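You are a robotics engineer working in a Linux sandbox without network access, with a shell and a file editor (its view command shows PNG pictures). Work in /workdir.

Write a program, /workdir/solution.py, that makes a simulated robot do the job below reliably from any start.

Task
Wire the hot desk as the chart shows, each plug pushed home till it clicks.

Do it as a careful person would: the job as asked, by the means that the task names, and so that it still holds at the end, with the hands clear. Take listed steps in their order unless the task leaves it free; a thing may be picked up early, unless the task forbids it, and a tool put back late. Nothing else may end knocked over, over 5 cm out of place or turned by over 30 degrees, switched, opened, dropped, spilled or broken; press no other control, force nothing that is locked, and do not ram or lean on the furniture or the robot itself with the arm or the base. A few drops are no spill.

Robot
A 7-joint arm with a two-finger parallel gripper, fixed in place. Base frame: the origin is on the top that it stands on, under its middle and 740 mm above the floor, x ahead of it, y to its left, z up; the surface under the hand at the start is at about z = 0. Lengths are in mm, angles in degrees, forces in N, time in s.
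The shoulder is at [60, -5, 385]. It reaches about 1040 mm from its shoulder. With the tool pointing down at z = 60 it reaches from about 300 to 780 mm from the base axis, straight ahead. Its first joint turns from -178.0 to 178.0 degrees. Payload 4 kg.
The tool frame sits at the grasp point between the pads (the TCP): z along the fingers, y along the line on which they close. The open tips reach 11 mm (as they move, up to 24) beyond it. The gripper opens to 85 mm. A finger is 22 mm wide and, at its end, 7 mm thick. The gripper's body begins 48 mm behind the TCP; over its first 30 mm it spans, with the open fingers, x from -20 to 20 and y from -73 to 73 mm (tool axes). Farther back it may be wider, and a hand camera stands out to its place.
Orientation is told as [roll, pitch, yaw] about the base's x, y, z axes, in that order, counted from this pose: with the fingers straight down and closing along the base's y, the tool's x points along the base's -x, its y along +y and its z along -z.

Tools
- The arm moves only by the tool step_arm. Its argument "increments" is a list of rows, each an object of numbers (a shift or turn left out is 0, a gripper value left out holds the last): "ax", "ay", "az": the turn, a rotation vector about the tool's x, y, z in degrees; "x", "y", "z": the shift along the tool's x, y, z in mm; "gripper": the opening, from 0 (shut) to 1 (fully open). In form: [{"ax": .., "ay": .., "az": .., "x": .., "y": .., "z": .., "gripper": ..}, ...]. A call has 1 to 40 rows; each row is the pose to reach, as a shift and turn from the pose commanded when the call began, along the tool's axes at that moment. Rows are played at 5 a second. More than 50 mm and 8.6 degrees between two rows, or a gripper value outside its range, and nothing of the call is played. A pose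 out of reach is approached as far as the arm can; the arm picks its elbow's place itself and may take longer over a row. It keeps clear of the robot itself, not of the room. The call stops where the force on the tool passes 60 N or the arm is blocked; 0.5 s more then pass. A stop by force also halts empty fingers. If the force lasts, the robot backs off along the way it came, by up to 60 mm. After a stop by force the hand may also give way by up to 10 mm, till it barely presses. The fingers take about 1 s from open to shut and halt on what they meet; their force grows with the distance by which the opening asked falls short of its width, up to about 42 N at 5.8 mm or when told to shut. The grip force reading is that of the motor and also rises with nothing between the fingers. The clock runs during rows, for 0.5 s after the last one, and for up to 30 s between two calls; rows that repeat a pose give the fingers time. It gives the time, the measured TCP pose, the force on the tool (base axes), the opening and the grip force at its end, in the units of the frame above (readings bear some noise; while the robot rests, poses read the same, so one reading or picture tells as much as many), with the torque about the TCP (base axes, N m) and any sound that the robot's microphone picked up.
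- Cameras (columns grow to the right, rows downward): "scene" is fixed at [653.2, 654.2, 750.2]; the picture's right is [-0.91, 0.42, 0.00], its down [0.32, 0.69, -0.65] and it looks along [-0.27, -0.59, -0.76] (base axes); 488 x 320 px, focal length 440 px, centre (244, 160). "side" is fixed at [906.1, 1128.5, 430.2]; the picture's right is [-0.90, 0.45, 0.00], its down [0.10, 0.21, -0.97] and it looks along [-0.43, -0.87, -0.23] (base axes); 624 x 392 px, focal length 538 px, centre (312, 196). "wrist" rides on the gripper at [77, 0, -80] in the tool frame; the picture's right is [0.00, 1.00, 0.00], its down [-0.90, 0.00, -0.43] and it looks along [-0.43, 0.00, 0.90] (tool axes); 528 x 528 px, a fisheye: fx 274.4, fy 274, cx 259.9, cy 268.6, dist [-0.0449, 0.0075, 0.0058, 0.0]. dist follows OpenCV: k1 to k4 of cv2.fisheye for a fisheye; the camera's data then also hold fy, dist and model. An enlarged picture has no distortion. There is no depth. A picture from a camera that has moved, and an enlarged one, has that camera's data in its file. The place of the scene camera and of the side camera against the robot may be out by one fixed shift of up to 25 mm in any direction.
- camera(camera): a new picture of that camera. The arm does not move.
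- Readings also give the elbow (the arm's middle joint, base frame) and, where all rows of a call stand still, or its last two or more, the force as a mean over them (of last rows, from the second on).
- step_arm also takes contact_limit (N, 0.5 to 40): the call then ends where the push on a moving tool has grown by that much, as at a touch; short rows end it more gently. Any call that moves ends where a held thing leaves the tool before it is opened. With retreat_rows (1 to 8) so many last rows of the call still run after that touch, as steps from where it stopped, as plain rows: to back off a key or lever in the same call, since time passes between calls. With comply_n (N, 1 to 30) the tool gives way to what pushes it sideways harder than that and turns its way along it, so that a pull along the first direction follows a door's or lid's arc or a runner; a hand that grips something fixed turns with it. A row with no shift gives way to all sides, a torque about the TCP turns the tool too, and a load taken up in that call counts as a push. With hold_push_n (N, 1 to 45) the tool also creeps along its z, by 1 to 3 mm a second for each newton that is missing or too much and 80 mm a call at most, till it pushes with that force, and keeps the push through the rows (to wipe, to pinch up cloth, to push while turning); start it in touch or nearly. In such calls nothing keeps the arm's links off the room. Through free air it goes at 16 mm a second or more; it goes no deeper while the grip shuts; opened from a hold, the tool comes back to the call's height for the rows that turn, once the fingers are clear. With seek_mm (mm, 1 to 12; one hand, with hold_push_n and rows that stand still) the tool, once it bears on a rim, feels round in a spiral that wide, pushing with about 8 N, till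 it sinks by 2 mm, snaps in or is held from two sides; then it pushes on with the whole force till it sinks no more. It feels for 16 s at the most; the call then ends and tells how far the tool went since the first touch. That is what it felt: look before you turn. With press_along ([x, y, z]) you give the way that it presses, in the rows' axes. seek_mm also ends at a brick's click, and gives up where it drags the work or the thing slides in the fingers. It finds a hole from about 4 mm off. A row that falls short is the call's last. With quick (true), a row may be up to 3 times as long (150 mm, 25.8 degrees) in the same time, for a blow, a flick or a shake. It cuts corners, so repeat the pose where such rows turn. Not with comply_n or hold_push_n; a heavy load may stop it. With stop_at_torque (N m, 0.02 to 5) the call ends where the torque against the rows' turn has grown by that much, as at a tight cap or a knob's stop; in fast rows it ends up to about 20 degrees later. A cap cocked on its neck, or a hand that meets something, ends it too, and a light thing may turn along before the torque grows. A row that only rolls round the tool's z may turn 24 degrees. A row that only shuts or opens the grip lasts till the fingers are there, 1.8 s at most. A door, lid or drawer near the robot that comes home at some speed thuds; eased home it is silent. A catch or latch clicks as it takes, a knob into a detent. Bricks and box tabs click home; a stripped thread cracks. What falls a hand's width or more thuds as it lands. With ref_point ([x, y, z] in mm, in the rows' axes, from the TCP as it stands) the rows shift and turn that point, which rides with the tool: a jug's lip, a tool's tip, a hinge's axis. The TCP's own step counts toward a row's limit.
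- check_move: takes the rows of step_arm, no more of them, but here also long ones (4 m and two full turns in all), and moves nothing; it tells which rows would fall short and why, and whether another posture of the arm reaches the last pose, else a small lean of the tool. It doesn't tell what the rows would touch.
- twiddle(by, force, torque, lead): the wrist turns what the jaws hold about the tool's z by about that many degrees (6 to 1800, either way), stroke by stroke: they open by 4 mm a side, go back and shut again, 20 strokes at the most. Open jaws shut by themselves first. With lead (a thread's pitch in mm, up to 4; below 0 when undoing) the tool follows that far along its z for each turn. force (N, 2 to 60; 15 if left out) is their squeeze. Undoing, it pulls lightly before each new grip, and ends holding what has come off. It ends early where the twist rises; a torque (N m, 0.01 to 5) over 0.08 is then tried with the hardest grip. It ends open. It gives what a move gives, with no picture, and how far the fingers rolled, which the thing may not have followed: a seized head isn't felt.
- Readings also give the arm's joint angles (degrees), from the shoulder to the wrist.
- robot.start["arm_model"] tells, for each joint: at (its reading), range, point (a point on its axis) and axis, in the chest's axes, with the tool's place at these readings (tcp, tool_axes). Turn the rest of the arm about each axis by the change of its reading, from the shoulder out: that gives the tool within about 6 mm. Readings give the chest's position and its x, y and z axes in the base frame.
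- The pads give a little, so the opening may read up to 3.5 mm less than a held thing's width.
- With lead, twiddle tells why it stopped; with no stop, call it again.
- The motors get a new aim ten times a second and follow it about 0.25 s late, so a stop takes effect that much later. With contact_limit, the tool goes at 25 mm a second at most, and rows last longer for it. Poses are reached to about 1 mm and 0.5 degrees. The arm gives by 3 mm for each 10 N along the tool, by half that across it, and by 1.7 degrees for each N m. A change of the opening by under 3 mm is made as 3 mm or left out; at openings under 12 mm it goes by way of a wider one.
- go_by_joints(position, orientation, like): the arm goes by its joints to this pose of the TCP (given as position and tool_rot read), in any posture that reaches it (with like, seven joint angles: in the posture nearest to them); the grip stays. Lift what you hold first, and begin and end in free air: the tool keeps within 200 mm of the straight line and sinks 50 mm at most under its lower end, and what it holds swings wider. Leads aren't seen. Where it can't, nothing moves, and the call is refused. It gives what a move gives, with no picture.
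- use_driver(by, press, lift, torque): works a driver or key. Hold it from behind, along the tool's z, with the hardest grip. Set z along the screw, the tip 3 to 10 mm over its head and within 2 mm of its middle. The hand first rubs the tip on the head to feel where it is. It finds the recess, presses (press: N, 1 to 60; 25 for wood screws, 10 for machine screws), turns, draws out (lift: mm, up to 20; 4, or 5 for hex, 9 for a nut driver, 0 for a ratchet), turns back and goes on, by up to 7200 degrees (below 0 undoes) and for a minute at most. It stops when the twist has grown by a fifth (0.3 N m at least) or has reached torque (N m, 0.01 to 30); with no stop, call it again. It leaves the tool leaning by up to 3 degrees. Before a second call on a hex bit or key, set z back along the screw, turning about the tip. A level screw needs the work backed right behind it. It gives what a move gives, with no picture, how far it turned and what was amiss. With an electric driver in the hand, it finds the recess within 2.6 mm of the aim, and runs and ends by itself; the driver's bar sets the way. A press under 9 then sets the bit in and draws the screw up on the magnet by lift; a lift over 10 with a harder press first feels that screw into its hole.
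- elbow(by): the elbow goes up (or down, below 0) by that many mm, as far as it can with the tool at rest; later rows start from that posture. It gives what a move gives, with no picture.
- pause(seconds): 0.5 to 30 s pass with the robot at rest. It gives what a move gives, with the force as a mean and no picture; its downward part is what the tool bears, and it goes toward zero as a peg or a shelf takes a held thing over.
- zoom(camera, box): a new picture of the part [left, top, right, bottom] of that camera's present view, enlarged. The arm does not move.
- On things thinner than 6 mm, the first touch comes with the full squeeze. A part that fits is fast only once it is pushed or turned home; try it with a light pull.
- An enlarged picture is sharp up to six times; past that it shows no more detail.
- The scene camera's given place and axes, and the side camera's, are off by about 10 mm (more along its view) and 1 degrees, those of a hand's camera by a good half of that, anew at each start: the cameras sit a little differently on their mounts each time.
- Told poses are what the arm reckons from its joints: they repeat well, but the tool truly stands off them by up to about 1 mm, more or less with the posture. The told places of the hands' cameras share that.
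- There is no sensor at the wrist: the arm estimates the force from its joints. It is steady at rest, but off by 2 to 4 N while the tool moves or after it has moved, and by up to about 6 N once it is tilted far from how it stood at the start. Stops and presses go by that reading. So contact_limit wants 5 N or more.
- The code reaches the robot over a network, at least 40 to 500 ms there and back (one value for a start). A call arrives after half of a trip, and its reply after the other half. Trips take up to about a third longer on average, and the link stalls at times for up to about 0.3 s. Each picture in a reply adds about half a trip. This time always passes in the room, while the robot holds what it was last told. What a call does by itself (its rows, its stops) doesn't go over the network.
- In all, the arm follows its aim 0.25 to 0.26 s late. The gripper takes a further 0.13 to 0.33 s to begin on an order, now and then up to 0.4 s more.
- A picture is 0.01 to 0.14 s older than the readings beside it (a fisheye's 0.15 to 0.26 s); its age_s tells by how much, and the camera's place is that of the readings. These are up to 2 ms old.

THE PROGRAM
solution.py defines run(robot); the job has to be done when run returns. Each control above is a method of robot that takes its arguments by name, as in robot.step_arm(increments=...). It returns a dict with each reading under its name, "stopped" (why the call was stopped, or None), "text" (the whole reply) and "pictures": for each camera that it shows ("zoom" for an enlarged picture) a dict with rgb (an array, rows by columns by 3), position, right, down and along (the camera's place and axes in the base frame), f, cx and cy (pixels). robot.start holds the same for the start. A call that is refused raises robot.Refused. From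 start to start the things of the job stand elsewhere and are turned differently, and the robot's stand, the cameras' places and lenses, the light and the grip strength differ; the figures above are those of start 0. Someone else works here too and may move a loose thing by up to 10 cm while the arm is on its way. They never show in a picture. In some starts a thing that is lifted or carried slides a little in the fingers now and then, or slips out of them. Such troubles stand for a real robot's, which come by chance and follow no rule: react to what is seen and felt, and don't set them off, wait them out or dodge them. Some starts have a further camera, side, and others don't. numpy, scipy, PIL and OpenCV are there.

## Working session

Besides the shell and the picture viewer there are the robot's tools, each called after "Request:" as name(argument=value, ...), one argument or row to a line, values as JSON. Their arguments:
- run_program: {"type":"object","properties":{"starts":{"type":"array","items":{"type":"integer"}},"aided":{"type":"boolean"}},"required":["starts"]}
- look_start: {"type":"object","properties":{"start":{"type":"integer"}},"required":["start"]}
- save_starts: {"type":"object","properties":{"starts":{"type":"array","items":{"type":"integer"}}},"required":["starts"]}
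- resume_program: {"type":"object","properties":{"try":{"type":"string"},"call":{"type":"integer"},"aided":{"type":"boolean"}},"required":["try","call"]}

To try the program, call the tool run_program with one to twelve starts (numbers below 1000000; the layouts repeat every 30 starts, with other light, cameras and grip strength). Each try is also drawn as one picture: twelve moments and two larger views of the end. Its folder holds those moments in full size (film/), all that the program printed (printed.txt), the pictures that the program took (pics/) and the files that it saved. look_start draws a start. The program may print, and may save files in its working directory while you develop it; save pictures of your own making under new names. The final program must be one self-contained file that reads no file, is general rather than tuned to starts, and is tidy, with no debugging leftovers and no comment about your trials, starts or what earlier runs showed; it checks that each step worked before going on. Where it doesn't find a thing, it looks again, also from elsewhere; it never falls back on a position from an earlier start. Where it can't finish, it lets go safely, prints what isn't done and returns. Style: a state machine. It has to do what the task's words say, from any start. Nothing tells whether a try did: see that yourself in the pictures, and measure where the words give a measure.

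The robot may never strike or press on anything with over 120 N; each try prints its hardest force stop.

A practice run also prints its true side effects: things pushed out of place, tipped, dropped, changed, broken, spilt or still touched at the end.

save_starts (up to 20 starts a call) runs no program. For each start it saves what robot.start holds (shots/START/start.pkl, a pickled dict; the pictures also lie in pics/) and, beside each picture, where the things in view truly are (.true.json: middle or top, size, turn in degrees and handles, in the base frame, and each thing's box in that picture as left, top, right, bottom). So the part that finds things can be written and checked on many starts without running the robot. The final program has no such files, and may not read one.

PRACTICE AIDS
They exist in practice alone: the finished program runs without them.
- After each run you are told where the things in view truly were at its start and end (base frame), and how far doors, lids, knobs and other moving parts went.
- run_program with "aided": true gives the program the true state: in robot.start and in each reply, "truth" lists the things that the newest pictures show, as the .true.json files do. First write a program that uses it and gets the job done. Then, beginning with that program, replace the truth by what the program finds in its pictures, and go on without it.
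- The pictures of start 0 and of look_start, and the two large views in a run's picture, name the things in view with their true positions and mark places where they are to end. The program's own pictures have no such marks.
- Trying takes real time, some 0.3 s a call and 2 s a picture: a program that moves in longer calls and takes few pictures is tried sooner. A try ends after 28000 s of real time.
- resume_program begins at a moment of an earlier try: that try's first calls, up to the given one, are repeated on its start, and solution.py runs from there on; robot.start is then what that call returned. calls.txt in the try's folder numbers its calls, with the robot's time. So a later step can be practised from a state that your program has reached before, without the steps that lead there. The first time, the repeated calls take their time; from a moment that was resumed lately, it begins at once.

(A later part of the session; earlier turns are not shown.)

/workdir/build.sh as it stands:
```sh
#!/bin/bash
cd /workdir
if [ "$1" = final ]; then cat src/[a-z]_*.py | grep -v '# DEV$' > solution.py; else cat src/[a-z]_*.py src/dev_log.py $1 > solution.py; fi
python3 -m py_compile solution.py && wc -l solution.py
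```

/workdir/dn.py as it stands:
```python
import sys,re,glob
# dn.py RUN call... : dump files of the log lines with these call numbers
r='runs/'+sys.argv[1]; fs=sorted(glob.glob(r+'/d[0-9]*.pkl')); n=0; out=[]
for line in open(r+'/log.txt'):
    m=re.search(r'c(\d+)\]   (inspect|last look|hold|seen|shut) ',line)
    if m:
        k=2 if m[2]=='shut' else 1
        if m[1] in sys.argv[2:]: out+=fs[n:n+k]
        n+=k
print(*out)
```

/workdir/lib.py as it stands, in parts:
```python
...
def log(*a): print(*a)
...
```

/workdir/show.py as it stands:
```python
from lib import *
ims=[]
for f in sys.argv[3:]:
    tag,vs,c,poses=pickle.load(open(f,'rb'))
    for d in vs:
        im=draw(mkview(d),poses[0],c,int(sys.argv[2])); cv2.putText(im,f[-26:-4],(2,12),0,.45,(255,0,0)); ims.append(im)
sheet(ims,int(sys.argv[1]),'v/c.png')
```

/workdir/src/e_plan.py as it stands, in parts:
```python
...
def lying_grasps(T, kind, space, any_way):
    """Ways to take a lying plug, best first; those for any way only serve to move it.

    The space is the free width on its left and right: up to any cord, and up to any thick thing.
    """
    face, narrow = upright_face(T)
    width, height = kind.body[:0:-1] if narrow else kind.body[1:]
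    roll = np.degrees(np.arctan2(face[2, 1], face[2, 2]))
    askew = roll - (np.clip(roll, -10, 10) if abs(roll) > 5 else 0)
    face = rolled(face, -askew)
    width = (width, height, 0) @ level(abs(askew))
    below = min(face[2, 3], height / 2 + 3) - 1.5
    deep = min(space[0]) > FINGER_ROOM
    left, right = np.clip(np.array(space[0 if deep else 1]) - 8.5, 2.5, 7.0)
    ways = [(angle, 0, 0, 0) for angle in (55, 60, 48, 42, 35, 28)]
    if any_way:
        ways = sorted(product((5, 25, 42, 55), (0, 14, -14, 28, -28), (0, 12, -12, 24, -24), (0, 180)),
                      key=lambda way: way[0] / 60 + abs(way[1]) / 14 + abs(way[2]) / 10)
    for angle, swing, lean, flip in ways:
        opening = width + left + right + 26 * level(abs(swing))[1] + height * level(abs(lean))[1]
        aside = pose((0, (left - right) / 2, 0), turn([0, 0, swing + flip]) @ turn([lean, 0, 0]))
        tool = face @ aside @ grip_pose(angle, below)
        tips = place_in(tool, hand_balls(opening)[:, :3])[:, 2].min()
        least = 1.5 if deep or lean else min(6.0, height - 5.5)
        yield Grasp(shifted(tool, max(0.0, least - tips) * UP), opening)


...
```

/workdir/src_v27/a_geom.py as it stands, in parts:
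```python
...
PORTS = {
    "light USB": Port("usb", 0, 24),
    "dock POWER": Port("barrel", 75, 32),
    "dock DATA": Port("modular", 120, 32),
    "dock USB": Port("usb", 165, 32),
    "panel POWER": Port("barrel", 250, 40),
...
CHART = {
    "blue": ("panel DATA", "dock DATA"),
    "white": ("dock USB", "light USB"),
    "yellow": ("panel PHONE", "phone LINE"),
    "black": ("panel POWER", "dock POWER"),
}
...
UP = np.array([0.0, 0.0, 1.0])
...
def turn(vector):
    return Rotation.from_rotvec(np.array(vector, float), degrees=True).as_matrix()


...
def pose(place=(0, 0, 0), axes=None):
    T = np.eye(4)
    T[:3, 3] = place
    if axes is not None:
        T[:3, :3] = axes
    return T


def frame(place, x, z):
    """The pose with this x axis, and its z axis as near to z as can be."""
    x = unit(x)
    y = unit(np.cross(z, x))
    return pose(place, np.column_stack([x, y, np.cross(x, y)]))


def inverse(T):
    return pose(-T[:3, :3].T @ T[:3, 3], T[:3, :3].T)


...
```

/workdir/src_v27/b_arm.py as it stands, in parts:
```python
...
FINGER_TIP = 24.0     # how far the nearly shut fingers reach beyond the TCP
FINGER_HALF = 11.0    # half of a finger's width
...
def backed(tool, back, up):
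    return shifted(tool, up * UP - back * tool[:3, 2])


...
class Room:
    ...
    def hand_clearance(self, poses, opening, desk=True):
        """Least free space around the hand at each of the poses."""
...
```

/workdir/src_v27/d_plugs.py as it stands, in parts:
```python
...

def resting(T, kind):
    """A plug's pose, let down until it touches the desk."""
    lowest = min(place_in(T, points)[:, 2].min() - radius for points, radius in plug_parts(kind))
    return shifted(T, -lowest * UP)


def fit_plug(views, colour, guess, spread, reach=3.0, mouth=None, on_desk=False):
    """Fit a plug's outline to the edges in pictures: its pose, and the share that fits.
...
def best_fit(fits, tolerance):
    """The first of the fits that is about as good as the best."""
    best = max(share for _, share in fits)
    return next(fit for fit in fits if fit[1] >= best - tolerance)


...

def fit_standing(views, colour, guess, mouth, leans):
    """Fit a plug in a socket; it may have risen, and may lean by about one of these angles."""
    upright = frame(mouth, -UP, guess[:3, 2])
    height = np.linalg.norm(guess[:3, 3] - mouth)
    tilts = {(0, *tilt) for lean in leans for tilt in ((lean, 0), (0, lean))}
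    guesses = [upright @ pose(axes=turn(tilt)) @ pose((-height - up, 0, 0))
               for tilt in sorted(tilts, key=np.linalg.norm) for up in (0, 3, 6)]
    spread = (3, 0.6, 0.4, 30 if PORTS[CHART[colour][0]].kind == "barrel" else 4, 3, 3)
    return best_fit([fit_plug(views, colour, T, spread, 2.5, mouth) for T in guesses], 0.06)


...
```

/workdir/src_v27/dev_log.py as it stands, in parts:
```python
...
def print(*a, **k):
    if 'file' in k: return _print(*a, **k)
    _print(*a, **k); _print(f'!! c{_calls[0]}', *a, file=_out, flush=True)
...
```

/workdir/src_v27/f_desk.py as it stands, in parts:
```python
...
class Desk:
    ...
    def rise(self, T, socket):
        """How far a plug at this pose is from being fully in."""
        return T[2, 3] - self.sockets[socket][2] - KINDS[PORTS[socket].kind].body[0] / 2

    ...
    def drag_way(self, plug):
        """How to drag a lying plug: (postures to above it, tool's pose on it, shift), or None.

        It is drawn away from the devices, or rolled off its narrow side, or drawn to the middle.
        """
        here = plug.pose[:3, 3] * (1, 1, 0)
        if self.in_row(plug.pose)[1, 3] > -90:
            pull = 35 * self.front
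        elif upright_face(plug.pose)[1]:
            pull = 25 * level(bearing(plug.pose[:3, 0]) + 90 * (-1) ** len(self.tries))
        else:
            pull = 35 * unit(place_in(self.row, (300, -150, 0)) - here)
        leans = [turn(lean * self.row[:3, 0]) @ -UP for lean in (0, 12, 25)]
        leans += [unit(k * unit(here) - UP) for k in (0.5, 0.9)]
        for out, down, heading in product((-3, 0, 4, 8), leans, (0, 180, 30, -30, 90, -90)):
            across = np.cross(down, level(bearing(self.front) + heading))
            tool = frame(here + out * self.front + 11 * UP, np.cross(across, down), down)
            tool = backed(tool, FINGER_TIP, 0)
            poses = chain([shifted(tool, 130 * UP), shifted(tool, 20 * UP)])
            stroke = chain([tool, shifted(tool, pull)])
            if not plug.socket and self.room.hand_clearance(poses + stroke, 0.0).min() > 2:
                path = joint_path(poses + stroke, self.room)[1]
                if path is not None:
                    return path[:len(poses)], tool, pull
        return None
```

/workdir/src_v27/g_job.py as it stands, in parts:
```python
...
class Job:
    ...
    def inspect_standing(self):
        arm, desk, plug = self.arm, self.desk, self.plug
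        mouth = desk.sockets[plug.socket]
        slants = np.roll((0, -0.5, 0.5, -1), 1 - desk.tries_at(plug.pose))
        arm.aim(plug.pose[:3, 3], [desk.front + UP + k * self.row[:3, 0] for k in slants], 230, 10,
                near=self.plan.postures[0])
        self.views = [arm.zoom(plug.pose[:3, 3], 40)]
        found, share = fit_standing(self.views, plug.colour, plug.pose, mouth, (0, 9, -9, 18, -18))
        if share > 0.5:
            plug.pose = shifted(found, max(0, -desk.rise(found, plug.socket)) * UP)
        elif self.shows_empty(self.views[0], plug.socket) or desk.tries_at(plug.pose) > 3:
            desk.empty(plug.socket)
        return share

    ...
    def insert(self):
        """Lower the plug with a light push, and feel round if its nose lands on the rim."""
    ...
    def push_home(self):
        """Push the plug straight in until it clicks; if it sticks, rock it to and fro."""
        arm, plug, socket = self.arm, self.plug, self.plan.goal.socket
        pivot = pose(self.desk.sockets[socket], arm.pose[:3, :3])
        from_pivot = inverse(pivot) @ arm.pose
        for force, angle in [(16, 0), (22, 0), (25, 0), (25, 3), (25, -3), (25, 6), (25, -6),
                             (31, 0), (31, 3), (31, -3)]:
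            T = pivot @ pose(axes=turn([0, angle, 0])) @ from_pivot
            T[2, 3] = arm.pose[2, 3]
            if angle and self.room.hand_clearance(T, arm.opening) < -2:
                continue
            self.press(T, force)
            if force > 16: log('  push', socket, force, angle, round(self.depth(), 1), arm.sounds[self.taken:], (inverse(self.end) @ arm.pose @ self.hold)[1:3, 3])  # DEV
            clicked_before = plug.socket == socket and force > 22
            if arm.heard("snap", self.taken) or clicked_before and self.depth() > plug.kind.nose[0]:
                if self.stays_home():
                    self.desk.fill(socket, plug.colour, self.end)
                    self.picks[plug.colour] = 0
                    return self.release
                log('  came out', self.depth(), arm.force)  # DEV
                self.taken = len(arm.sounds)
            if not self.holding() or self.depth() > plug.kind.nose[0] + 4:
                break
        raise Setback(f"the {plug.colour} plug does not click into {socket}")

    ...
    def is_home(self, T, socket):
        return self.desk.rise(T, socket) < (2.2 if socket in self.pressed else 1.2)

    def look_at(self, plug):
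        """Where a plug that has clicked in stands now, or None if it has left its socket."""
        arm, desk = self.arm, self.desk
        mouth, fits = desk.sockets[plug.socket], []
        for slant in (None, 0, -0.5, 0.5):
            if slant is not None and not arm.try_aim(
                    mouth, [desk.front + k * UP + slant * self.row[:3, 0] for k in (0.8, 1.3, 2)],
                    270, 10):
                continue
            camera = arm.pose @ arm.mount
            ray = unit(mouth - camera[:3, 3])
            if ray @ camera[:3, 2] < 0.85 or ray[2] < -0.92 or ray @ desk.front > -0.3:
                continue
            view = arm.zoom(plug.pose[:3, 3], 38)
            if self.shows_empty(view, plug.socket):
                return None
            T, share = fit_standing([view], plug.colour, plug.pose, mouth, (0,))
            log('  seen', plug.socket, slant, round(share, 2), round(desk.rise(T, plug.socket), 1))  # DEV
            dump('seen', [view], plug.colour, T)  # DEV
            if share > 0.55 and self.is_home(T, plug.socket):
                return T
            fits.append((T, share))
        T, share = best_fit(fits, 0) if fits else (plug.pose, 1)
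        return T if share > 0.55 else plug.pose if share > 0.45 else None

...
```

```bash
cd /workdir && python3 - <<'E'
import re
def sub(f,a,b):
    s=open(f).read(); assert s.count(a)==1,(f,a,s.count(a)); open(f,'w').write(s.replace(a,b))
sub('src/d_plugs.py','''def fit_standing(views, colour, guess, mouth, leans):
    """Fit a plug in a socket; it may have risen, and may lean by about one of these angles."""
    upright = frame(mouth, -UP, guess[:3, 2])
    height = np.linalg.norm(guess[:3, 3] - mouth)
    tilts = {(0, *tilt) for lean in leans for tilt in ((lean, 0), (0, lean))}
    guesses = [upright @ pose(axes=turn(tilt)) @ pose((-height - up, 0, 0))
               for tilt in sorted(tilts, key=np.linalg.norm) for up in (0, 3, 6)]
    spread = (3, 0.6, 0.4, 30 if PORTS[CHART[colour][0]].kind == "barrel" else 4, 3, 3)
    return best_fit([fit_plug(views, colour, T, spread, 2.5, mouth) for T in guesses], 0.06)
''','''def fit_standing(views, colour, guess, mouth, leans, margin):
    """Fit a plug in a socket; it may have risen, and may lean by about one of these angles.

    A greater lean has to fit better by the margin.
    """
    upright = frame(mouth, -UP, guess[:3, 2])
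    height = np.linalg.norm(guess[:3, 3] - mouth)
    tilts = {(0, *tilt) for lean in leans for tilt in ((lean, 0), (0, lean))}
    spread = (3, 0.6, 0.4, 30 if PORTS[CHART[colour][0]].kind == "barrel" else 4, 3, 3)

    def fit(tilt):
        guesses = [upright @ pose(axes=turn(tilt)) @ pose((-height - up, 0, 0)) for up in (0, 3, 6)]
        return best_fit([fit_plug(views, colour, T, spread, 2.5, mouth) for T in guesses], 0.06)

    return best_fit([fit(tilt) for tilt in sorted(tilts, key=np.linalg.norm)], margin)
''')
sub('src/g_job.py','''        found, share = fit_standing(self.views, plug.colour, plug.pose, mouth, (0, 9, -9, 18, -18))
''','''        found, share = fit_standing(self.views, plug.colour, plug.pose, mouth,
                                    (0, 9, -9, 18, -18), 0.06)
''')
sub('src/g_job.py','''mouth, (0,))
''','''mouth, (0, 9, -9), 0.2)
''')
sub('src/g_job.py','''            if share > 0.55 and self.is_home(T, plug.socket):''','''            if share > 0.7 and self.is_home(T, plug.socket):''')
sub('src/g_job.py','''        return self.desk.rise(T, socket) < (2.2 if socket in self.pressed else 1.2)
''','''        most_rise, most_lean = (2.2, 20) if socket in self.pressed else (1.2, 9)
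        return self.desk.rise(T, socket) < most_rise and np.linalg.norm(leaning(T)) < most_lean
''')
sub('src/g_job.py','''round(desk.rise(T, plug.socket), 1))  # DEV''','''round(desk.rise(T, plug.socket), 1), round(np.linalg.norm(leaning(T))))  # DEV''')
sub('src/g_job.py','''        """Push the plug straight in until it clicks; if it sticks, rock it to and fro."""
        arm, plug, socket = self.arm, self.plug, self.plan.goal.socket
        pivot = pose(self.desk.sockets[socket], arm.pose[:3, :3])
        from_pivot = inverse(pivot) @ arm.pose
''','''        """Push the plug in upright until it clicks; if it sticks, rock it to and fro."""
        arm, plug, socket = self.arm, self.plug, self.plan.goal.socket
        pivot = pose(self.desk.sockets[socket], arm.pose[:3, :3])
        from_pivot = inverse(pivot) @ arm.pose
        lean = leaning(arm.pose @ self.hold)
        upright = pose(pivot[:3, 3], turn(-lean) @ pivot[:3, :3])
        if np.linalg.norm(lean) > 5 and self.room.hand_clearance(upright @ from_pivot, arm.opening) > -2:
            pivot = upright
            log('  uprighting', lean)  # DEV
''')
sub('src/d_plugs.py','''def resting(T, kind):''','''def leaning(T):
    """The turn vector by which a standing plug is off the vertical."""
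    return np.degrees(np.cross(T[:3, 0], UP))


def resting(T, kind):''')
sub('src/e_plan.py','''(0, 12, -12, 24, -24), (0, 180)),''','''(0, 12, -12), (0, 180)),''')
sub('src/f_desk.py','''            tool = frame(here + out * self.front + 11 * UP, np.cross(across, down), down)
            tool = backed(tool, FINGER_TIP, 0)
''','''            tool = frame(here + out * self.front + 11 * UP, np.cross(across, down), down)
            lowest_edge = (FINGER_HALF, 7) * np.clip(-4 * tool[2, :2], -1, 1)
            tool = tool @ pose((*-lowest_edge, -FINGER_TIP))
''')
E
python3 - <<'E'
import sys; sys.path.insert(0,'/workdir')
from lib import *
T=pose(axes=turn([10,0,0]))@frame((0,0,0),-UP,(1,0,0)); print(leaning(T), (turn(-leaning(T))@T[:3,:3])[:,0])
E
cat res.sh src/dev_x.py; ls runs/044_start271/s*.pkl | sed 's/.*\/s//' | sort -n | tail -4 | xargs
```

```text
[ 9.95 -0.    0.  ] [ 0.  0. -1.]
#!/bin/bash
# res.sh RUN CALL
cd /workdir; echo "RESUME = '/workdir/runs/$1/s$2.pkl'" > /tmp/res.py; ./build.sh /tmp/res.py
def bare_arm(robot):
    arm = Arm.__new__(Arm); arm.robot = robot; arm.sounds = []; arm.trail = []; arm.room = Room(); arm.note(robot.start); return arm
def shot(robot, T):
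    p = robot.camera(camera='side')['pictures']['side']
    c = View(p).pixels(T[:3, 3] + 0 * UP); h = 40
    robot.zoom(camera='side', box=[float(c[0] - h * 1.3), float(c[1] - h), float(c[0] + h * 1.3), float(c[1] + h)])
def run(robot):
    arm = bare_arm(robot)
    print(arm.opening, arm.pose, arm.force)
    shot(robot, arm.pose)
    for k in range(3):
        p0 = arm.pose
        arm.move(shifted(arm.pose, 30 * UP), contact_limit=8)
        print(arm.stopped, arm.sounds, arm.opening, (arm.pose - p0)[:3, 3], arm.force)
        if arm.stopped: break
    shot(robot, arm.pose)
1290.pkl 1345.pkl 1398.pkl 1449.pkl
```

```bash
cd /workdir && ls runs/044_start271/s76*.pkl && cat > /tmp/res.py <<'E'
RESUME = '/workdir/runs/044_start271/s762.pkl'
def tweak(job):
    job.find_devices = job.verify
    n = [0]
    ch = job.choose
    def choose():
        if job.desk.standing: return ch()
        n[0] += 1
        return job.verify if n[0] < 2 else job.finish
    job.choose = choose
E
./build.sh /tmp/res.py
```

```text
runs/044_start271/s762.pkl
2358 solution.py
```

Request:
resume_program(
  try="044_start271",
  call=762,
)

```text
start 271: the program ran to its end; ended at 1768 s after 50 calls; force stops 0; side effects: none; picture: runs/045_start271/film.png
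truly, at the start (base frame, mm): blue lead middle [495.0, 217.0, 3.0]; blue plug middle [297.0, 255.0, 7.0], turned 79.0 degrees; blue plug middle [694.0, 178.0, 7.0], turned -101.0 degrees; white lead middle [464.0, 267.0, 2.0]; white plug middle [267.0, 305.0, 5.0], turned 79.0 degrees; white plug middle [661.0, 228.0, 5.0], turned -101.0 degrees; yellow lead middle [717.0, 301.0, 3.0]; yellow plug middle [518.0, 265.0, 7.0], turned 99.0 degrees; yellow plug middle [916.0, 340.0, 7.0], turned -79.0 degrees; black lead middle [585.0, 314.0, 3.0]; black plug middle [384.0, 322.0, 6.0], turned 88.0 degrees; black plug middle [785.0, 302.0, 7.0], turned -95.0 degrees; wiring chart middle [526.0, 581.0, 140.0], turned -3.0 degrees; axle plate middle [95.0, 440.0, 14.0], turned 90.0 degrees; plate rest middle [95.0, 395.0, 5.0], turned 0.0 degrees; axle plate middle [95.0, 350.0, 14.0], turned 90.0 degrees
truly, at the end (base frame, mm): blue lead middle [495.0, 217.0, 3.0]; blue plug middle [297.0, 255.0, 7.0], turned 79.0 degrees; blue plug middle [694.0, 178.0, 7.0], turned -101.0 degrees; white lead middle [376.0, 357.0, 40.0]; white plug middle [449.0, 384.0, 46.0], turned 0.0 degrees; white plug middle [284.0, 385.0, 38.0], turned 1.0 degrees; yellow lead middle [717.0, 302.0, 3.0]; yellow plug middle [518.0, 265.0, 7.0], turned 99.0 degrees; yellow plug middle [916.0, 338.0, 7.0], turned -82.0 degrees; black lead middle [494.0, 380.0, 77.0]; black plug middle [535.0, 385.0, 53.0], turned 180.0 degrees; black plug middle [361.0, 385.0, 46.0], turned -179.0 degrees
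Not done: blue lead at panel DATA, blue lead at dock DATA, yellow lead at panel PHONE, yellow lead at phone LINE
```

```bash
cd /workdir && cat runs/045_start271/log.txt | cut -c1-180
```

```text
[1 c762] > verify
[2 c770]   seen light USB 0 0.88 0.2 5
[3 c771]   seen dock POWER None 0.74 -0.4 3
[3 c772]   seen dock USB None 0.32 -1.3 3
[4 c776]   seen dock USB 0 0.97 -0.3 4
[5 c777]   seen panel POWER None 0.94 -0.5 3
[5 c777] > survey
[7 c791]   spot blue [  12. -130.] 172 0.06
[7 c791]   spot yellow [ 234. -120.] -173 0.03
[7 c791]   spot blue [ 410. -206.] -8 0.05
[7 c791]   spot yellow [628. -46.] 7 0.02
[7 c791] > choose
[7 c791] > verify
[8 c792]   seen light USB None 0.72 0.9 4
[8 c793]   seen dock POWER None 0.97 -0.3 4
[9 c794]   seen dock USB None 0.89 0.2 4
[10 c797]   seen panel POWER 0 1.0 -1.2 1
[10 c797] > survey
[12 c811]   spot blue [  12. -130.] 172 0.07
[12 c811]   spot yellow [ 234. -120.] -173 0.03
[12 c811]   spot blue [ 408. -206.] -8 0.05
[12 c811]   spot yellow [628. -46.] 7 0.02
[12 c811] > choose
[12 c811] > finish
!! c812 Not done: blue lead at panel DATA, blue lead at dock DATA, yellow lead at panel PHONE, yellow lead at phone LINE
```

```bash
cd /workdir && cp -r src src_v28 && ./build.sh
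```

```text
2348 solution.py
```

Request:
run_program(
  starts=[360,362,363,364,367,369,370,374,375,379,384,385],
)

```text
start 360: the program ran to its end; ended at 1143 s after 583 calls; force stops 0; side effects: none; picture: runs/046_start360/film.png
truly, at the start (base frame, mm): blue lead middle [346.0, 177.0, 4.0]; blue plug middle [464.0, 339.0, 7.0], turned -42.0 degrees; blue plug middle [229.0, 15.0, 7.0], turned 138.0 degrees; white lead middle [369.0, 186.0, 2.0]; white plug middle [540.0, 286.0, 5.0], turned -54.0 degrees; white plug middle [202.0, 82.0, 5.0], turned 132.0 degrees; yellow lead middle [311.0, -13.0, 3.0]; yellow plug middle [416.0, 160.0, 7.0], turned -31.0 degrees; yellow plug middle [207.0, -187.0, 7.0], turned 149.0 degrees; black lead middle [469.0, 100.0, 3.0]; black plug middle [598.0, 254.0, 6.0], turned -40.0 degrees; black plug middle [340.0, -54.0, 6.0], turned 140.0 degrees; wiring chart middle [678.0, -80.0, 140.0], turned -137.0 degrees
truly, at the end (base frame, mm): blue lead middle [567.0, 52.0, 139.0]; blue plug middle [622.0, 148.0, 44.0], turned 44.0 degrees; blue plug middle [495.0, 21.0, 52.0], turned 45.0 degrees; white lead middle [675.0, 151.0, 133.0]; white plug middle [707.0, 233.0, 38.0], turned 46.0 degrees; white plug middle [591.0, 117.0, 46.0], turned 45.0 degrees; yellow lead middle [424.0, -98.0, 141.0]; yellow plug middle [460.0, -14.0, 51.0], turned 45.0 degrees; yellow plug middle [352.0, -122.0, 42.0], turned 45.0 degrees; black lead middle [623.0, 86.0, 68.0]; black plug middle [654.0, 180.0, 45.0], turned -45.0 degrees; black plug middle [530.0, 56.0, 53.0], turned 45.0 degrees
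All plugs are home.

start 362: the program ran to its end; ended at 2167 s after 1029 calls; force stops 0; side effects: none; picture: runs/046_start362/film.png
truly, at the start (base frame, mm): blue lead middle [328.0, 220.0, 3.0]; blue plug middle [482.0, 352.0, 7.0], turned -50.0 degrees; blue plug middle [173.0, 91.0, 7.0], turned 134.0 degrees; white lead middle [310.0, 253.0, 4.0]; white plug middle [433.0, 409.0, 5.0], turned -47.0 degrees; white plug middle [242.0, 70.0, 5.0], turned 169.0 degrees; yellow lead middle [434.0, 162.0, 3.0]; yellow plug middle [586.0, 297.0, 7.0], turned -49.0 degrees; yellow plug middle [283.0, 28.0, 7.0], turned 132.0 degrees; black lead middle [384.0, 93.0, 3.0]; black plug middle [532.0, 229.0, 6.0], turned -50.0 degrees; black plug middle [244.0, -50.0, 6.0], turned 137.0 degrees
truly, at the end (base frame, mm): blue lead middle [531.0, 80.0, 131.0]; blue plug middle [587.0, 184.0, 44.0], turned 45.0 degrees; blue plug middle [460.0, 56.0, 52.0], turned 45.0 degrees; white lead middle [650.0, 175.0, 119.0]; white plug middle [672.0, 269.0, 38.0], turned 47.0 degrees; white plug middle [555.0, 152.0, 46.0], turned 45.0 degrees; yellow lead middle [353.0, 3.0, 48.0]; yellow plug middle [424.0, 21.0, 52.0], turned 45.0 degrees; yellow plug middle [317.0, -86.0, 42.0], turned -135.0 degrees; black lead middle [524.0, 131.0, 72.0]; black plug middle [495.0, 92.0, 54.0], turned 45.0 degrees; black plug middle [619.0, 215.0, 45.0], turned 45.0 degrees; wiring chart middle [619.0, -19.0, 140.0], turned -139.0 degrees
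carry: the arm was held up on its way (None)
All plugs are home.

start 363: the program ran to its end; ended at 1272 s after 606 calls; force stops 0; side effects: none; picture: runs/046_start363/film.png
truly, at the start (base frame, mm): blue lead middle [341.0, 127.0, 3.0]; blue plug middle [478.0, 277.0, 7.0], turned -42.0 degrees; blue plug middle [205.0, -23.0, 7.0], turned 138.0 degrees; white lead middle [308.0, 178.0, 2.0]; white plug middle [442.0, 328.0, 5.0], turned -42.0 degrees; white plug middle [175.0, 28.0, 5.0], turned 138.0 degrees; yellow lead middle [361.0, 30.0, 3.0]; yellow plug middle [477.0, 196.0, 7.0], turned -35.0 degrees; yellow plug middle [244.0, -136.0, 7.0], turned 145.0 degrees; black lead middle [447.0, 84.0, 4.0]; black plug middle [605.0, 207.0, 6.0], turned -49.0 degrees; black plug middle [275.0, -21.0, 6.0], turned 116.0 degrees; corner brush middle [677.0, 476.0, 11.0], turned 45.0 degrees
truly, at the end (base frame, mm): blue lead middle [539.0, 55.0, 109.0]; blue plug middle [622.0, 149.0, 44.0], turned 45.0 degrees; blue plug middle [495.0, 21.0, 52.0], turned 45.0 degrees; white lead middle [675.0, 149.0, 132.0]; white plug middle [707.0, 233.0, 38.0], turned 45.0 degrees; white plug middle [591.0, 117.0, 46.0], turned 45.0 degrees; yellow lead middle [401.0, -80.0, 79.0]; yellow plug middle [460.0, -14.0, 52.0], turned -135.0 degrees; yellow plug middle [352.0, -122.0, 42.0], turned 45.0 degrees; black lead middle [605.0, 97.0, 144.0]; black plug middle [654.0, 180.0, 45.0], turned -45.0 degrees; black plug middle [531.0, 56.0, 53.0], turned 135.0 degrees
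All plugs are home.

start 364: the program ran to its end; ended at 1468 s after 660 calls; force stops 0; side effects: none; picture: runs/046_start364/film.png
truly, at the start (base frame, mm): blue lead middle [596.0, 151.0, 3.0]; blue plug middle [395.0, 180.0, 7.0], turned 82.0 degrees; blue plug middle [796.0, 121.0, 7.0], turned -98.0 degrees; white lead middle [500.0, 278.0, 3.0]; white plug middle [308.0, 323.0, 5.0], turned 88.0 degrees; white plug middle [686.0, 206.0, 6.0], turned -114.0 degrees; yellow lead middle [701.0, 238.0, 3.0]; yellow plug middle [499.0, 242.0, 7.0], turned 89.0 degrees; yellow plug middle [904.0, 233.0, 7.0], turned -91.0 degrees; black lead middle [579.0, 296.0, 4.0]; black plug middle [380.0, 283.0, 6.0], turned 98.0 degrees; black plug middle [779.0, 295.0, 6.0], turned -90.0 degrees
truly, at the end (base frame, mm): blue lead middle [525.0, 398.0, 98.0]; blue plug middle [405.0, 385.0, 44.0], turned 180.0 degrees; blue plug middle [585.0, 385.0, 52.0], turned -180.0 degrees; white lead middle [335.0, 386.0, 63.0]; white plug middle [285.0, 385.0, 38.0], turned -180.0 degrees; white plug middle [450.0, 385.0, 46.0], turned 0.0 degrees; yellow lead middle [719.0, 419.0, 141.0]; yellow plug middle [635.0, 385.0, 52.0], turned 180.0 degrees; yellow plug middle [787.0, 385.0, 42.0], turned 180.0 degrees; black lead middle [455.0, 444.0, 74.0]; black plug middle [360.0, 385.0, 45.0], turned 90.0 degrees; black plug middle [535.0, 385.0, 53.0], turned 180.0 degrees
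take: the yellow plug has shifted far in the fingers
All plugs are home.

start 367: the program ran to its end; ended at 1187 s after 563 calls; force stops 0; side effects: none; picture: runs/046_start367/film.png
truly, at the start (base frame, mm): blue lead middle [639.0, 112.0, 3.0]; blue plug middle [447.0, 46.0, 7.0], turned 109.0 degrees; blue plug middle [830.0, 178.0, 7.0], turned -71.0 degrees; white lead middle [478.0, 171.0, 2.0]; white plug middle [286.0, 112.0, 5.0], turned 107.0 degrees; white plug middle [669.0, 230.0, 5.0], turned -73.0 degrees; yellow lead middle [638.0, 255.0, 3.0]; yellow plug middle [435.0, 261.0, 7.0], turned 88.0 degrees; yellow plug middle [840.0, 249.0, 7.0], turned -92.0 degrees; black lead middle [533.0, 295.0, 3.0]; black plug middle [333.0, 303.0, 6.0], turned 88.0 degrees; black plug middle [734.0, 286.0, 6.0], turned -92.0 degrees
truly, at the end (base frame, mm): blue lead middle [505.0, 444.0, 100.0]; blue plug middle [405.0, 385.0, 44.0], turned -180.0 degrees; blue plug middle [586.0, 385.0, 52.0], turned 179.0 degrees; white lead middle [362.0, 452.0, 81.0]; white plug middle [285.0, 385.0, 38.0], turned -180.0 degrees; white plug middle [450.0, 385.0, 46.0], turned 180.0 degrees; yellow lead middle [695.0, 415.0, 91.0]; yellow plug middle [635.0, 385.0, 52.0], turned -180.0 degrees; yellow plug middle [788.0, 385.0, 42.0], turned 179.0 degrees; black lead middle [440.0, 451.0, 79.0]; black plug middle [360.0, 385.0, 45.0], turned -180.0 degrees; black plug middle [535.0, 385.0, 53.0], turned 180.0 degrees
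All plugs are home.

start 369: the program ran to its end; ended at 1223 s after 616 calls; force stops 0; side effects: none; picture: runs/046_start369/film.png
truly, at the start (base frame, mm): blue lead middle [410.0, 266.0, 4.0]; blue plug middle [516.0, 439.0, 7.0], turned -32.0 degrees; blue plug middle [313.0, 88.0, 10.0], turned 156.0 degrees; white lead middle [394.0, 185.0, 2.0]; white plug middle [538.0, 323.0, 5.0], turned -46.0 degrees; white plug middle [235.0, 62.0, 5.0], turned 127.0 degrees; yellow lead middle [324.0, 101.0, 3.0]; yellow plug middle [478.0, 232.0, 7.0], turned -49.0 degrees; yellow plug middle [169.0, -30.0, 7.0], turned 130.0 degrees; black lead middle [383.0, 82.0, 3.0]; black plug middle [536.0, 213.0, 6.0], turned -49.0 degrees; black plug middle [231.0, -48.0, 6.0], turned 131.0 degrees; wiring chart middle [711.0, 11.0, 140.0], turned -136.0 degrees
truly, at the end (base frame, mm): blue lead middle [521.0, 102.0, 79.0]; blue plug middle [587.0, 184.0, 44.0], turned 45.0 degrees; blue plug middle [460.0, 57.0, 52.0], turned 45.0 degrees; white lead middle [640.0, 184.0, 131.0]; white plug middle [672.0, 269.0, 38.0], turned 45.0 degrees; white plug middle [555.0, 152.0, 46.0], turned 45.0 degrees; yellow lead middle [361.0, -36.0, 62.0]; yellow plug middle [424.0, 21.0, 52.0], turned -135.0 degrees; yellow plug middle [317.0, -86.0, 42.0], turned 44.0 degrees; black lead middle [590.0, 120.0, 68.0]; black plug middle [620.0, 215.0, 46.0], turned -45.0 degrees; black plug middle [495.0, 92.0, 53.0], turned 45.0 degrees
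All plugs are home.

start 370: the program ran to its end; ended at 1164 s after 626 calls; force stops 0; side effects: none; picture: runs/046_start370/film.png
truly, at the start (base frame, mm): blue lead middle [340.0, 164.0, 3.0]; blue plug middle [492.0, 297.0, 7.0], turned -49.0 degrees; blue plug middle [187.0, 31.0, 7.0], turned 131.0 degrees; white lead middle [496.0, 153.0, 2.0]; white plug middle [642.0, 291.0, 5.0], turned -47.0 degrees; white plug middle [350.0, 15.0, 5.0], turned 133.0 degrees; yellow lead middle [384.0, -46.0, 3.0]; yellow plug middle [513.0, 111.0, 7.0], turned -39.0 degrees; yellow plug middle [255.0, -202.0, 7.0], turned 141.0 degrees; black lead middle [503.0, 54.0, 3.0]; black plug middle [638.0, 203.0, 6.0], turned -42.0 degrees; black plug middle [368.0, -94.0, 6.0], turned 138.0 degrees
truly, at the end (base frame, mm): blue lead middle [598.0, 23.0, 143.0]; blue plug middle [658.0, 113.0, 44.0], turned 45.0 degrees; blue plug middle [531.0, -14.0, 52.0], turned 45.0 degrees; white lead middle [716.0, 109.0, 127.0]; white plug middle [743.0, 198.0, 38.0], turned 45.0 degrees; white plug middle [626.0, 81.0, 46.0], turned 45.0 degrees; yellow lead middle [475.0, -141.0, 124.0]; yellow plug middle [495.0, -50.0, 52.0], turned 45.0 degrees; yellow plug middle [387.0, -158.0, 42.0], turned 45.0 degrees; black lead middle [667.0, 47.0, 65.0]; black plug middle [690.0, 145.0, 45.0], turned -45.0 degrees; black plug middle [566.0, 21.0, 53.0], turned 45.0 degrees
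All plugs are home.

start 374: the program ran to its end; ended at 1186 s after 542 calls; force stops 1, the hardest at 60 N; side effects: none; picture: runs/046_start374/film.png
truly, at the start (base frame, mm): blue lead middle [606.0, 132.0, 3.0]; blue plug middle [410.0, 184.0, 7.0], turned 74.0 degrees; blue plug middle [802.0, 84.0, 7.0], turned -104.0 degrees; white lead middle [550.0, 171.0, 2.0]; white plug middle [353.0, 134.0, 5.0], turned 100.0 degrees; white plug middle [747.0, 207.0, 5.0], turned -79.0 degrees; yellow lead middle [581.0, 256.0, 3.0]; yellow plug middle [378.0, 260.0, 7.0], turned 89.0 degrees; yellow plug middle [783.0, 251.0, 7.0], turned -91.0 degrees; black lead middle [620.0, 300.0, 3.0]; black plug middle [419.0, 302.0, 6.0], turned 89.0 degrees; black plug middle [820.0, 298.0, 6.0], turned -91.0 degrees
truly, at the end (base frame, mm): blue lead middle [513.0, 402.0, 86.0]; blue plug middle [405.0, 385.0, 44.0], turned -180.0 degrees; blue plug middle [585.0, 385.0, 51.0], turned -180.0 degrees; white lead middle [378.0, 445.0, 96.0]; white plug middle [285.0, 385.0, 38.0], turned -180.0 degrees; white plug middle [450.0, 385.0, 46.0], turned 180.0 degrees; yellow lead middle [696.0, 415.0, 91.0]; yellow plug middle [635.0, 385.0, 52.0], turned -180.0 degrees; yellow plug middle [787.0, 385.0, 42.0], turned 180.0 degrees; black lead middle [463.0, 415.0, 74.0]; black plug middle [360.0, 385.0, 45.0], turned 0.0 degrees; black plug middle [536.0, 384.0, 56.0], turned 180.0 degrees
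All plugs are home.

start 375: the program ran to its end; ended at 1022 s after 524 calls; force stops 0; side effects: none; picture: runs/046_start375/film.png
truly, at the start (base frame, mm): blue lead middle [613.0, 126.0, 3.0]; blue plug middle [416.0, 172.0, 7.0], turned 77.0 degrees; blue plug middle [810.0, 80.0, 7.0], turned -103.0 degrees; white lead middle [445.0, 218.0, 2.0]; white plug middle [245.0, 229.0, 5.0], turned 87.0 degrees; white plug middle [645.0, 206.0, 5.0], turned -93.0 degrees; yellow lead middle [664.0, 227.0, 3.0]; yellow plug middle [466.0, 268.0, 7.0], turned 78.0 degrees; yellow plug middle [862.0, 185.0, 7.0], turned -102.0 degrees; black lead middle [630.0, 272.0, 3.0]; black plug middle [434.0, 315.0, 6.0], turned 78.0 degrees; black plug middle [826.0, 228.0, 6.0], turned -103.0 degrees; wiring chart middle [531.0, 581.0, 140.0], turned -9.0 degrees; thumb nut middle [135.0, 265.0, 7.0], turned 180.0 degrees; corner brush middle [135.0, 192.0, 11.0], turned 180.0 degrees; axle plate middle [95.0, 350.0, 14.0], turned 90.0 degrees
truly, at the end (base frame, mm): blue lead middle [514.0, 403.0, 143.0]; blue plug middle [405.0, 385.0, 44.0], turned -180.0 degrees; blue plug middle [585.0, 385.0, 52.0], turned -180.0 degrees; white lead middle [368.0, 429.0, 126.0]; white plug middle [285.0, 385.0, 38.0], turned 180.0 degrees; white plug middle [450.0, 385.0, 46.0], turned -180.0 degrees; yellow lead middle [713.0, 440.0, 119.0]; yellow plug middle [635.0, 385.0, 52.0], turned -180.0 degrees; yellow plug middle [787.0, 385.0, 42.0], turned -180.0 degrees; black lead middle [447.0, 427.0, 135.0]; black plug middle [360.0, 385.0, 45.0], turned -180.0 degrees; black plug middle [535.0, 385.0, 53.0], turned -180.0 degrees
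All plugs are home.

start 379: the program ran to its end; ended at 1558 s after 726 calls; force stops 0; side effects: none; picture: runs/046_start379/film.png
truly, at the start (base frame, mm): blue lead middle [508.0, 124.0, 3.0]; blue plug middle [313.0, 177.0, 7.0], turned 75.0 degrees; blue plug middle [703.0, 71.0, 7.0], turned -105.0 degrees; white lead middle [466.0, 205.0, 2.0]; white plug middle [275.0, 267.0, 5.0], turned 72.0 degrees; white plug middle [657.0, 144.0, 5.0], turned -108.0 degrees; yellow lead middle [665.0, 230.0, 3.0]; yellow plug middle [463.0, 239.0, 7.0], turned 96.0 degrees; yellow plug middle [863.0, 191.0, 7.0], turned -103.0 degrees; black lead middle [541.0, 285.0, 3.0]; black plug middle [341.0, 270.0, 6.0], turned 93.0 degrees; black plug middle [741.0, 297.0, 6.0], turned -86.0 degrees
truly, at the end (base frame, mm): blue lead middle [512.0, 404.0, 144.0]; blue plug middle [405.0, 385.0, 44.0], turned 180.0 degrees; blue plug middle [585.0, 386.0, 52.0], turned -180.0 degrees; white lead middle [368.0, 429.0, 126.0]; white plug middle [285.0, 385.0, 38.0], turned 180.0 degrees; white plug middle [450.0, 384.0, 46.0], turned 179.0 degrees; yellow lead middle [736.0, 431.0, 82.0]; yellow plug middle [787.0, 385.0, 42.0], turned -180.0 degrees; yellow plug middle [635.0, 386.0, 52.0], turned 0.0 degrees; black lead middle [446.0, 445.0, 106.0]; black plug middle [360.0, 386.0, 46.0], turned 90.0 degrees; black plug middle [535.0, 385.0, 53.0], turned 180.0 degrees
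carry: no free way for the yellow plug
All plugs are home.

start 384: the program ran to its end; ended at 1428 s after 748 calls; force stops 0; side effects: none; picture: runs/046_start384/film.png
truly, at the start (base frame, mm): blue lead middle [501.0, 147.0, 3.0]; blue plug middle [303.0, 187.0, 7.0], turned 79.0 degrees; blue plug middle [700.0, 107.0, 7.0], turned -101.0 degrees; white lead middle [447.0, 245.0, 2.0]; white plug middle [246.0, 255.0, 5.0], turned 87.0 degrees; white plug middle [647.0, 231.0, 5.0], turned -94.0 degrees; yellow lead middle [696.0, 260.0, 3.0]; yellow plug middle [497.0, 265.0, 7.0], turned 80.0 degrees; yellow plug middle [894.0, 247.0, 7.0], turned -101.0 degrees; black lead middle [624.0, 279.0, 4.0]; black plug middle [429.0, 319.0, 6.0], turned 80.0 degrees; black plug middle [817.0, 227.0, 6.0], turned -105.0 degrees; corner brush middle [135.0, 192.0, 11.0], turned 180.0 degrees; thumb nut middle [135.0, 265.0, 7.0], turned 180.0 degrees; axle plate middle [95.0, 350.0, 14.0], turned 90.0 degrees; thumb nut middle [55.0, 265.0, 7.0], turned 180.0 degrees
truly, at the end (base frame, mm): blue lead middle [513.0, 402.0, 143.0]; blue plug middle [405.0, 385.0, 44.0], turned -180.0 degrees; blue plug middle [585.0, 385.0, 52.0], turned 180.0 degrees; white lead middle [368.0, 427.0, 129.0]; white plug middle [285.0, 385.0, 38.0], turned -180.0 degrees; white plug middle [450.0, 385.0, 46.0], turned 180.0 degrees; yellow lead middle [744.0, 365.0, 56.0]; yellow plug middle [787.0, 385.0, 42.0], turned 180.0 degrees; yellow plug middle [636.0, 384.0, 53.0], turned -179.0 degrees; black lead middle [486.0, 375.0, 69.0]; black plug middle [535.0, 384.0, 54.0], turned -179.0 degrees; black plug middle [360.0, 385.0, 45.0],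 turned -180.0 degrees
insert: something is in the way above panel SPARE
All plugs are home.

start 385: the program ran to its end; ended at 1129 s after 577 calls; force stops 0; side effects: none; picture: runs/046_start385/film.png
truly, at the start (base frame, mm): blue lead middle [417.0, 185.0, 4.0]; blue plug middle [226.0, 250.0, 7.0], turned 68.0 degrees; blue plug middle [600.0, 106.0, 7.0], turned -121.0 degrees; white lead middle [541.0, 167.0, 2.0]; white plug middle [349.0, 112.0, 5.0], turned 103.0 degrees; white plug middle [736.0, 215.0, 5.0], turned -78.0 degrees; yellow lead middle [605.0, 218.0, 3.0]; yellow plug middle [403.0, 202.0, 7.0], turned 93.0 degrees; yellow plug middle [807.0, 235.0, 7.0], turned -85.0 degrees; black lead middle [574.0, 294.0, 3.0]; black plug middle [374.0, 286.0, 6.0], turned 92.0 degrees; black plug middle [775.0, 302.0, 6.0], turned -88.0 degrees; wiring chart middle [513.0, 583.0, 140.0], turned 3.0 degrees
truly, at the end (base frame, mm): blue lead middle [486.0, 426.0, 92.0]; blue plug middle [405.0, 385.0, 44.0], turned -180.0 degrees; blue plug middle [585.0, 385.0, 52.0], turned -180.0 degrees; white lead middle [396.0, 404.0, 74.0]; white plug middle [285.0, 385.0, 38.0], turned 180.0 degrees; white plug middle [450.0, 385.0, 46.0], turned 178.0 degrees; yellow lead middle [685.0, 412.0, 86.0]; yellow plug middle [635.0, 385.0, 52.0], turned -180.0 degrees; yellow plug middle [787.0, 385.0, 42.0], turned -180.0 degrees; black lead middle [451.0, 444.0, 73.0]; black plug middle [360.0, 385.0, 45.0], turned 90.0 degrees; black plug middle [535.0, 385.0, 53.0], turned 180.0 degrees
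carry: the arm was held up on its way (the held thing left the tool; the commanded pose is now the measured one)
All plugs are home.
```

```bash
cd /workdir; grep -v -E "spot|\] >" runs/046_start374/log.txt | cut -c1-190 | grep -n -E "black|POWER|stopped|heard|ease|!!|follow|upright" | head -60; grep seen runs/046_start384/log.txt
```

```text
3:[7 c70]   inspect black  0.92 [535.4  -87.15   6.13] -1 [-0.47  1.53] [[20.0, 20.0], [20.0, 20.0]]
4:[8 c70]   plan ('panel POWER', True) [ 0.81 -0.01 -0.58]
8:[9 c97]   light panel POWER 2.6 [0.63 0.52]
10:[9 c101]   push panel POWER 22 0 7.3 [] [1.26 0.71]
11:[9 c102]   push panel POWER 25 0 7.4 [] [1.42 0.57]
12:[9 c103]   push panel POWER 25 3 7.4 [] [ 1.62 -0.71]
13:[9 c104]   push panel POWER 25 -3 7.5 [] [1.62 1.06]
14:[9 c105]   push panel POWER 25 6 7.6 [] [ 1.73 -1.09]
15:[9 c106]   push panel POWER 25 -6 8.1 [] [1.3  1.99]
16:[9 c107]    stopped step_arm stopped in row 4: the force on the tool passed its limit at 60 N (the readings are from after the stop); the c [1.7, -0.8, 1.1]
17:[9 c107]   push panel POWER 31 0 12.4 ['snap'] [1.13 0.78]
18:[9 c110]   eased [-0.55 -2.69  6.73] 12.7
19:[9 c111]   eased, open [ 1.84  0.17 -0.23] 12.4
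20:[13 c131]   inspect black  0.91 [ 62.09 -81.13   6.05] -162 [ 0.47 -0.1 ] [[20.0, 20.0], [20.0, 20.0]]
21:[14 c131]   plan ('dock POWER', True) [-0.55 -0.18 -0.81]
25:[16 c155]   light dock POWER 5.1 [ 0.8 -0.8]
26:[16 c160]   eased [ 0.2  -1.01  6.47] 10.5
27:[16 c161]   eased, open [-0.21 -0.07  1.39] 10.5
36:[23 c214]   eased [-1.34 -0.84  6.13] 7.6
37:[23 c215]   eased, open [-0.34 -0.18  2.05] 8.9
48:[26 c255]   eased [ 3.47 -2.71  7.02] 17.4
49:[26 c256]   eased, open [-0.77 -2.05  0.1 ] 17.3
50:[26 c257]   ease short [-5.44 -0.27 -7.78] [ 37.5  69.    2.7  56.4  31.4  32.6 119.4]
58:[32 c309]   eased [-1.31 -1.97  6.94] 12.7
59:[32 c310]   eased, open [ 0.54 -0.76  1.98] 12.5
66:[39 c356]   eased [-0.39 -0.44  6.25] 9.4
67:[39 c357]   eased, open [-0.47  0.28  1.08] 9.4
79:[44 c415]   eased [-0.79 -0.33  6.27] 13.3
80:[44 c416]   eased, open [-1.07 -0.26  0.96] 13.3
87:[50 c468]   eased [ 0.65 -1.76  6.48] 13.6
88:[50 c469]   eased, open [-0.26 -0.99  1.14] 13.5
96:[55 c519]   eased [-2.08 -1.48  6.77] 13.1
97:[55 c520]   eased, open [-1.71 -0.69  1.61] 13.0
99:[56 c527]   seen dock POWER None 0.88 -0.8 1
102:[59 c533]   seen panel POWER 0 0.87 -0.8 4
107:!! c542 All plugs are home.
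[146 c732]   seen light USB 0 0.94 -0.3 1
[147 c733]   seen dock POWER None 0.94 0.3 3
[148 c734]   seen dock DATA None 0.61 0.1 0
[148 c738]   seen dock DATA 0 1.0 -0.6 1
[149 c739]   seen dock USB None 0.97 -0.1 1
[150 c740]   seen panel POWER None 0.95 1.0 6
[151 c743]   seen panel DATA 0 1.0 -0.4 1
[151 c744]   seen panel PHONE None 1.0 0.9 4
[152 c747]   seen phone LINE 0 1.0 -0.0 0
```

```bash
cd /workdir && python3 show.py 3 500 $(python3 dn.py 046_start374 533 527) $(python3 dn.py 046_start385 $(grep "seen panel POWER" runs/046_start385/log.txt | sed -E 's/.* c([0-9]+)\].*/\1/')); ls runs/046_start374/film | xargs; ls runs/046_start374/pics | tail -5
```

```text
00_0s.png 01_38s.png 02_79s.png 03_141s.png 04_201s.png 05_286s.png 06_396s.png 07_548s.png 08_725s.png 09_898s.png 10_1054s.png 11_1186s.png
593_zoom.png
596_zoom.json
596_zoom.png
599_zoom.json
599_zoom.png
```

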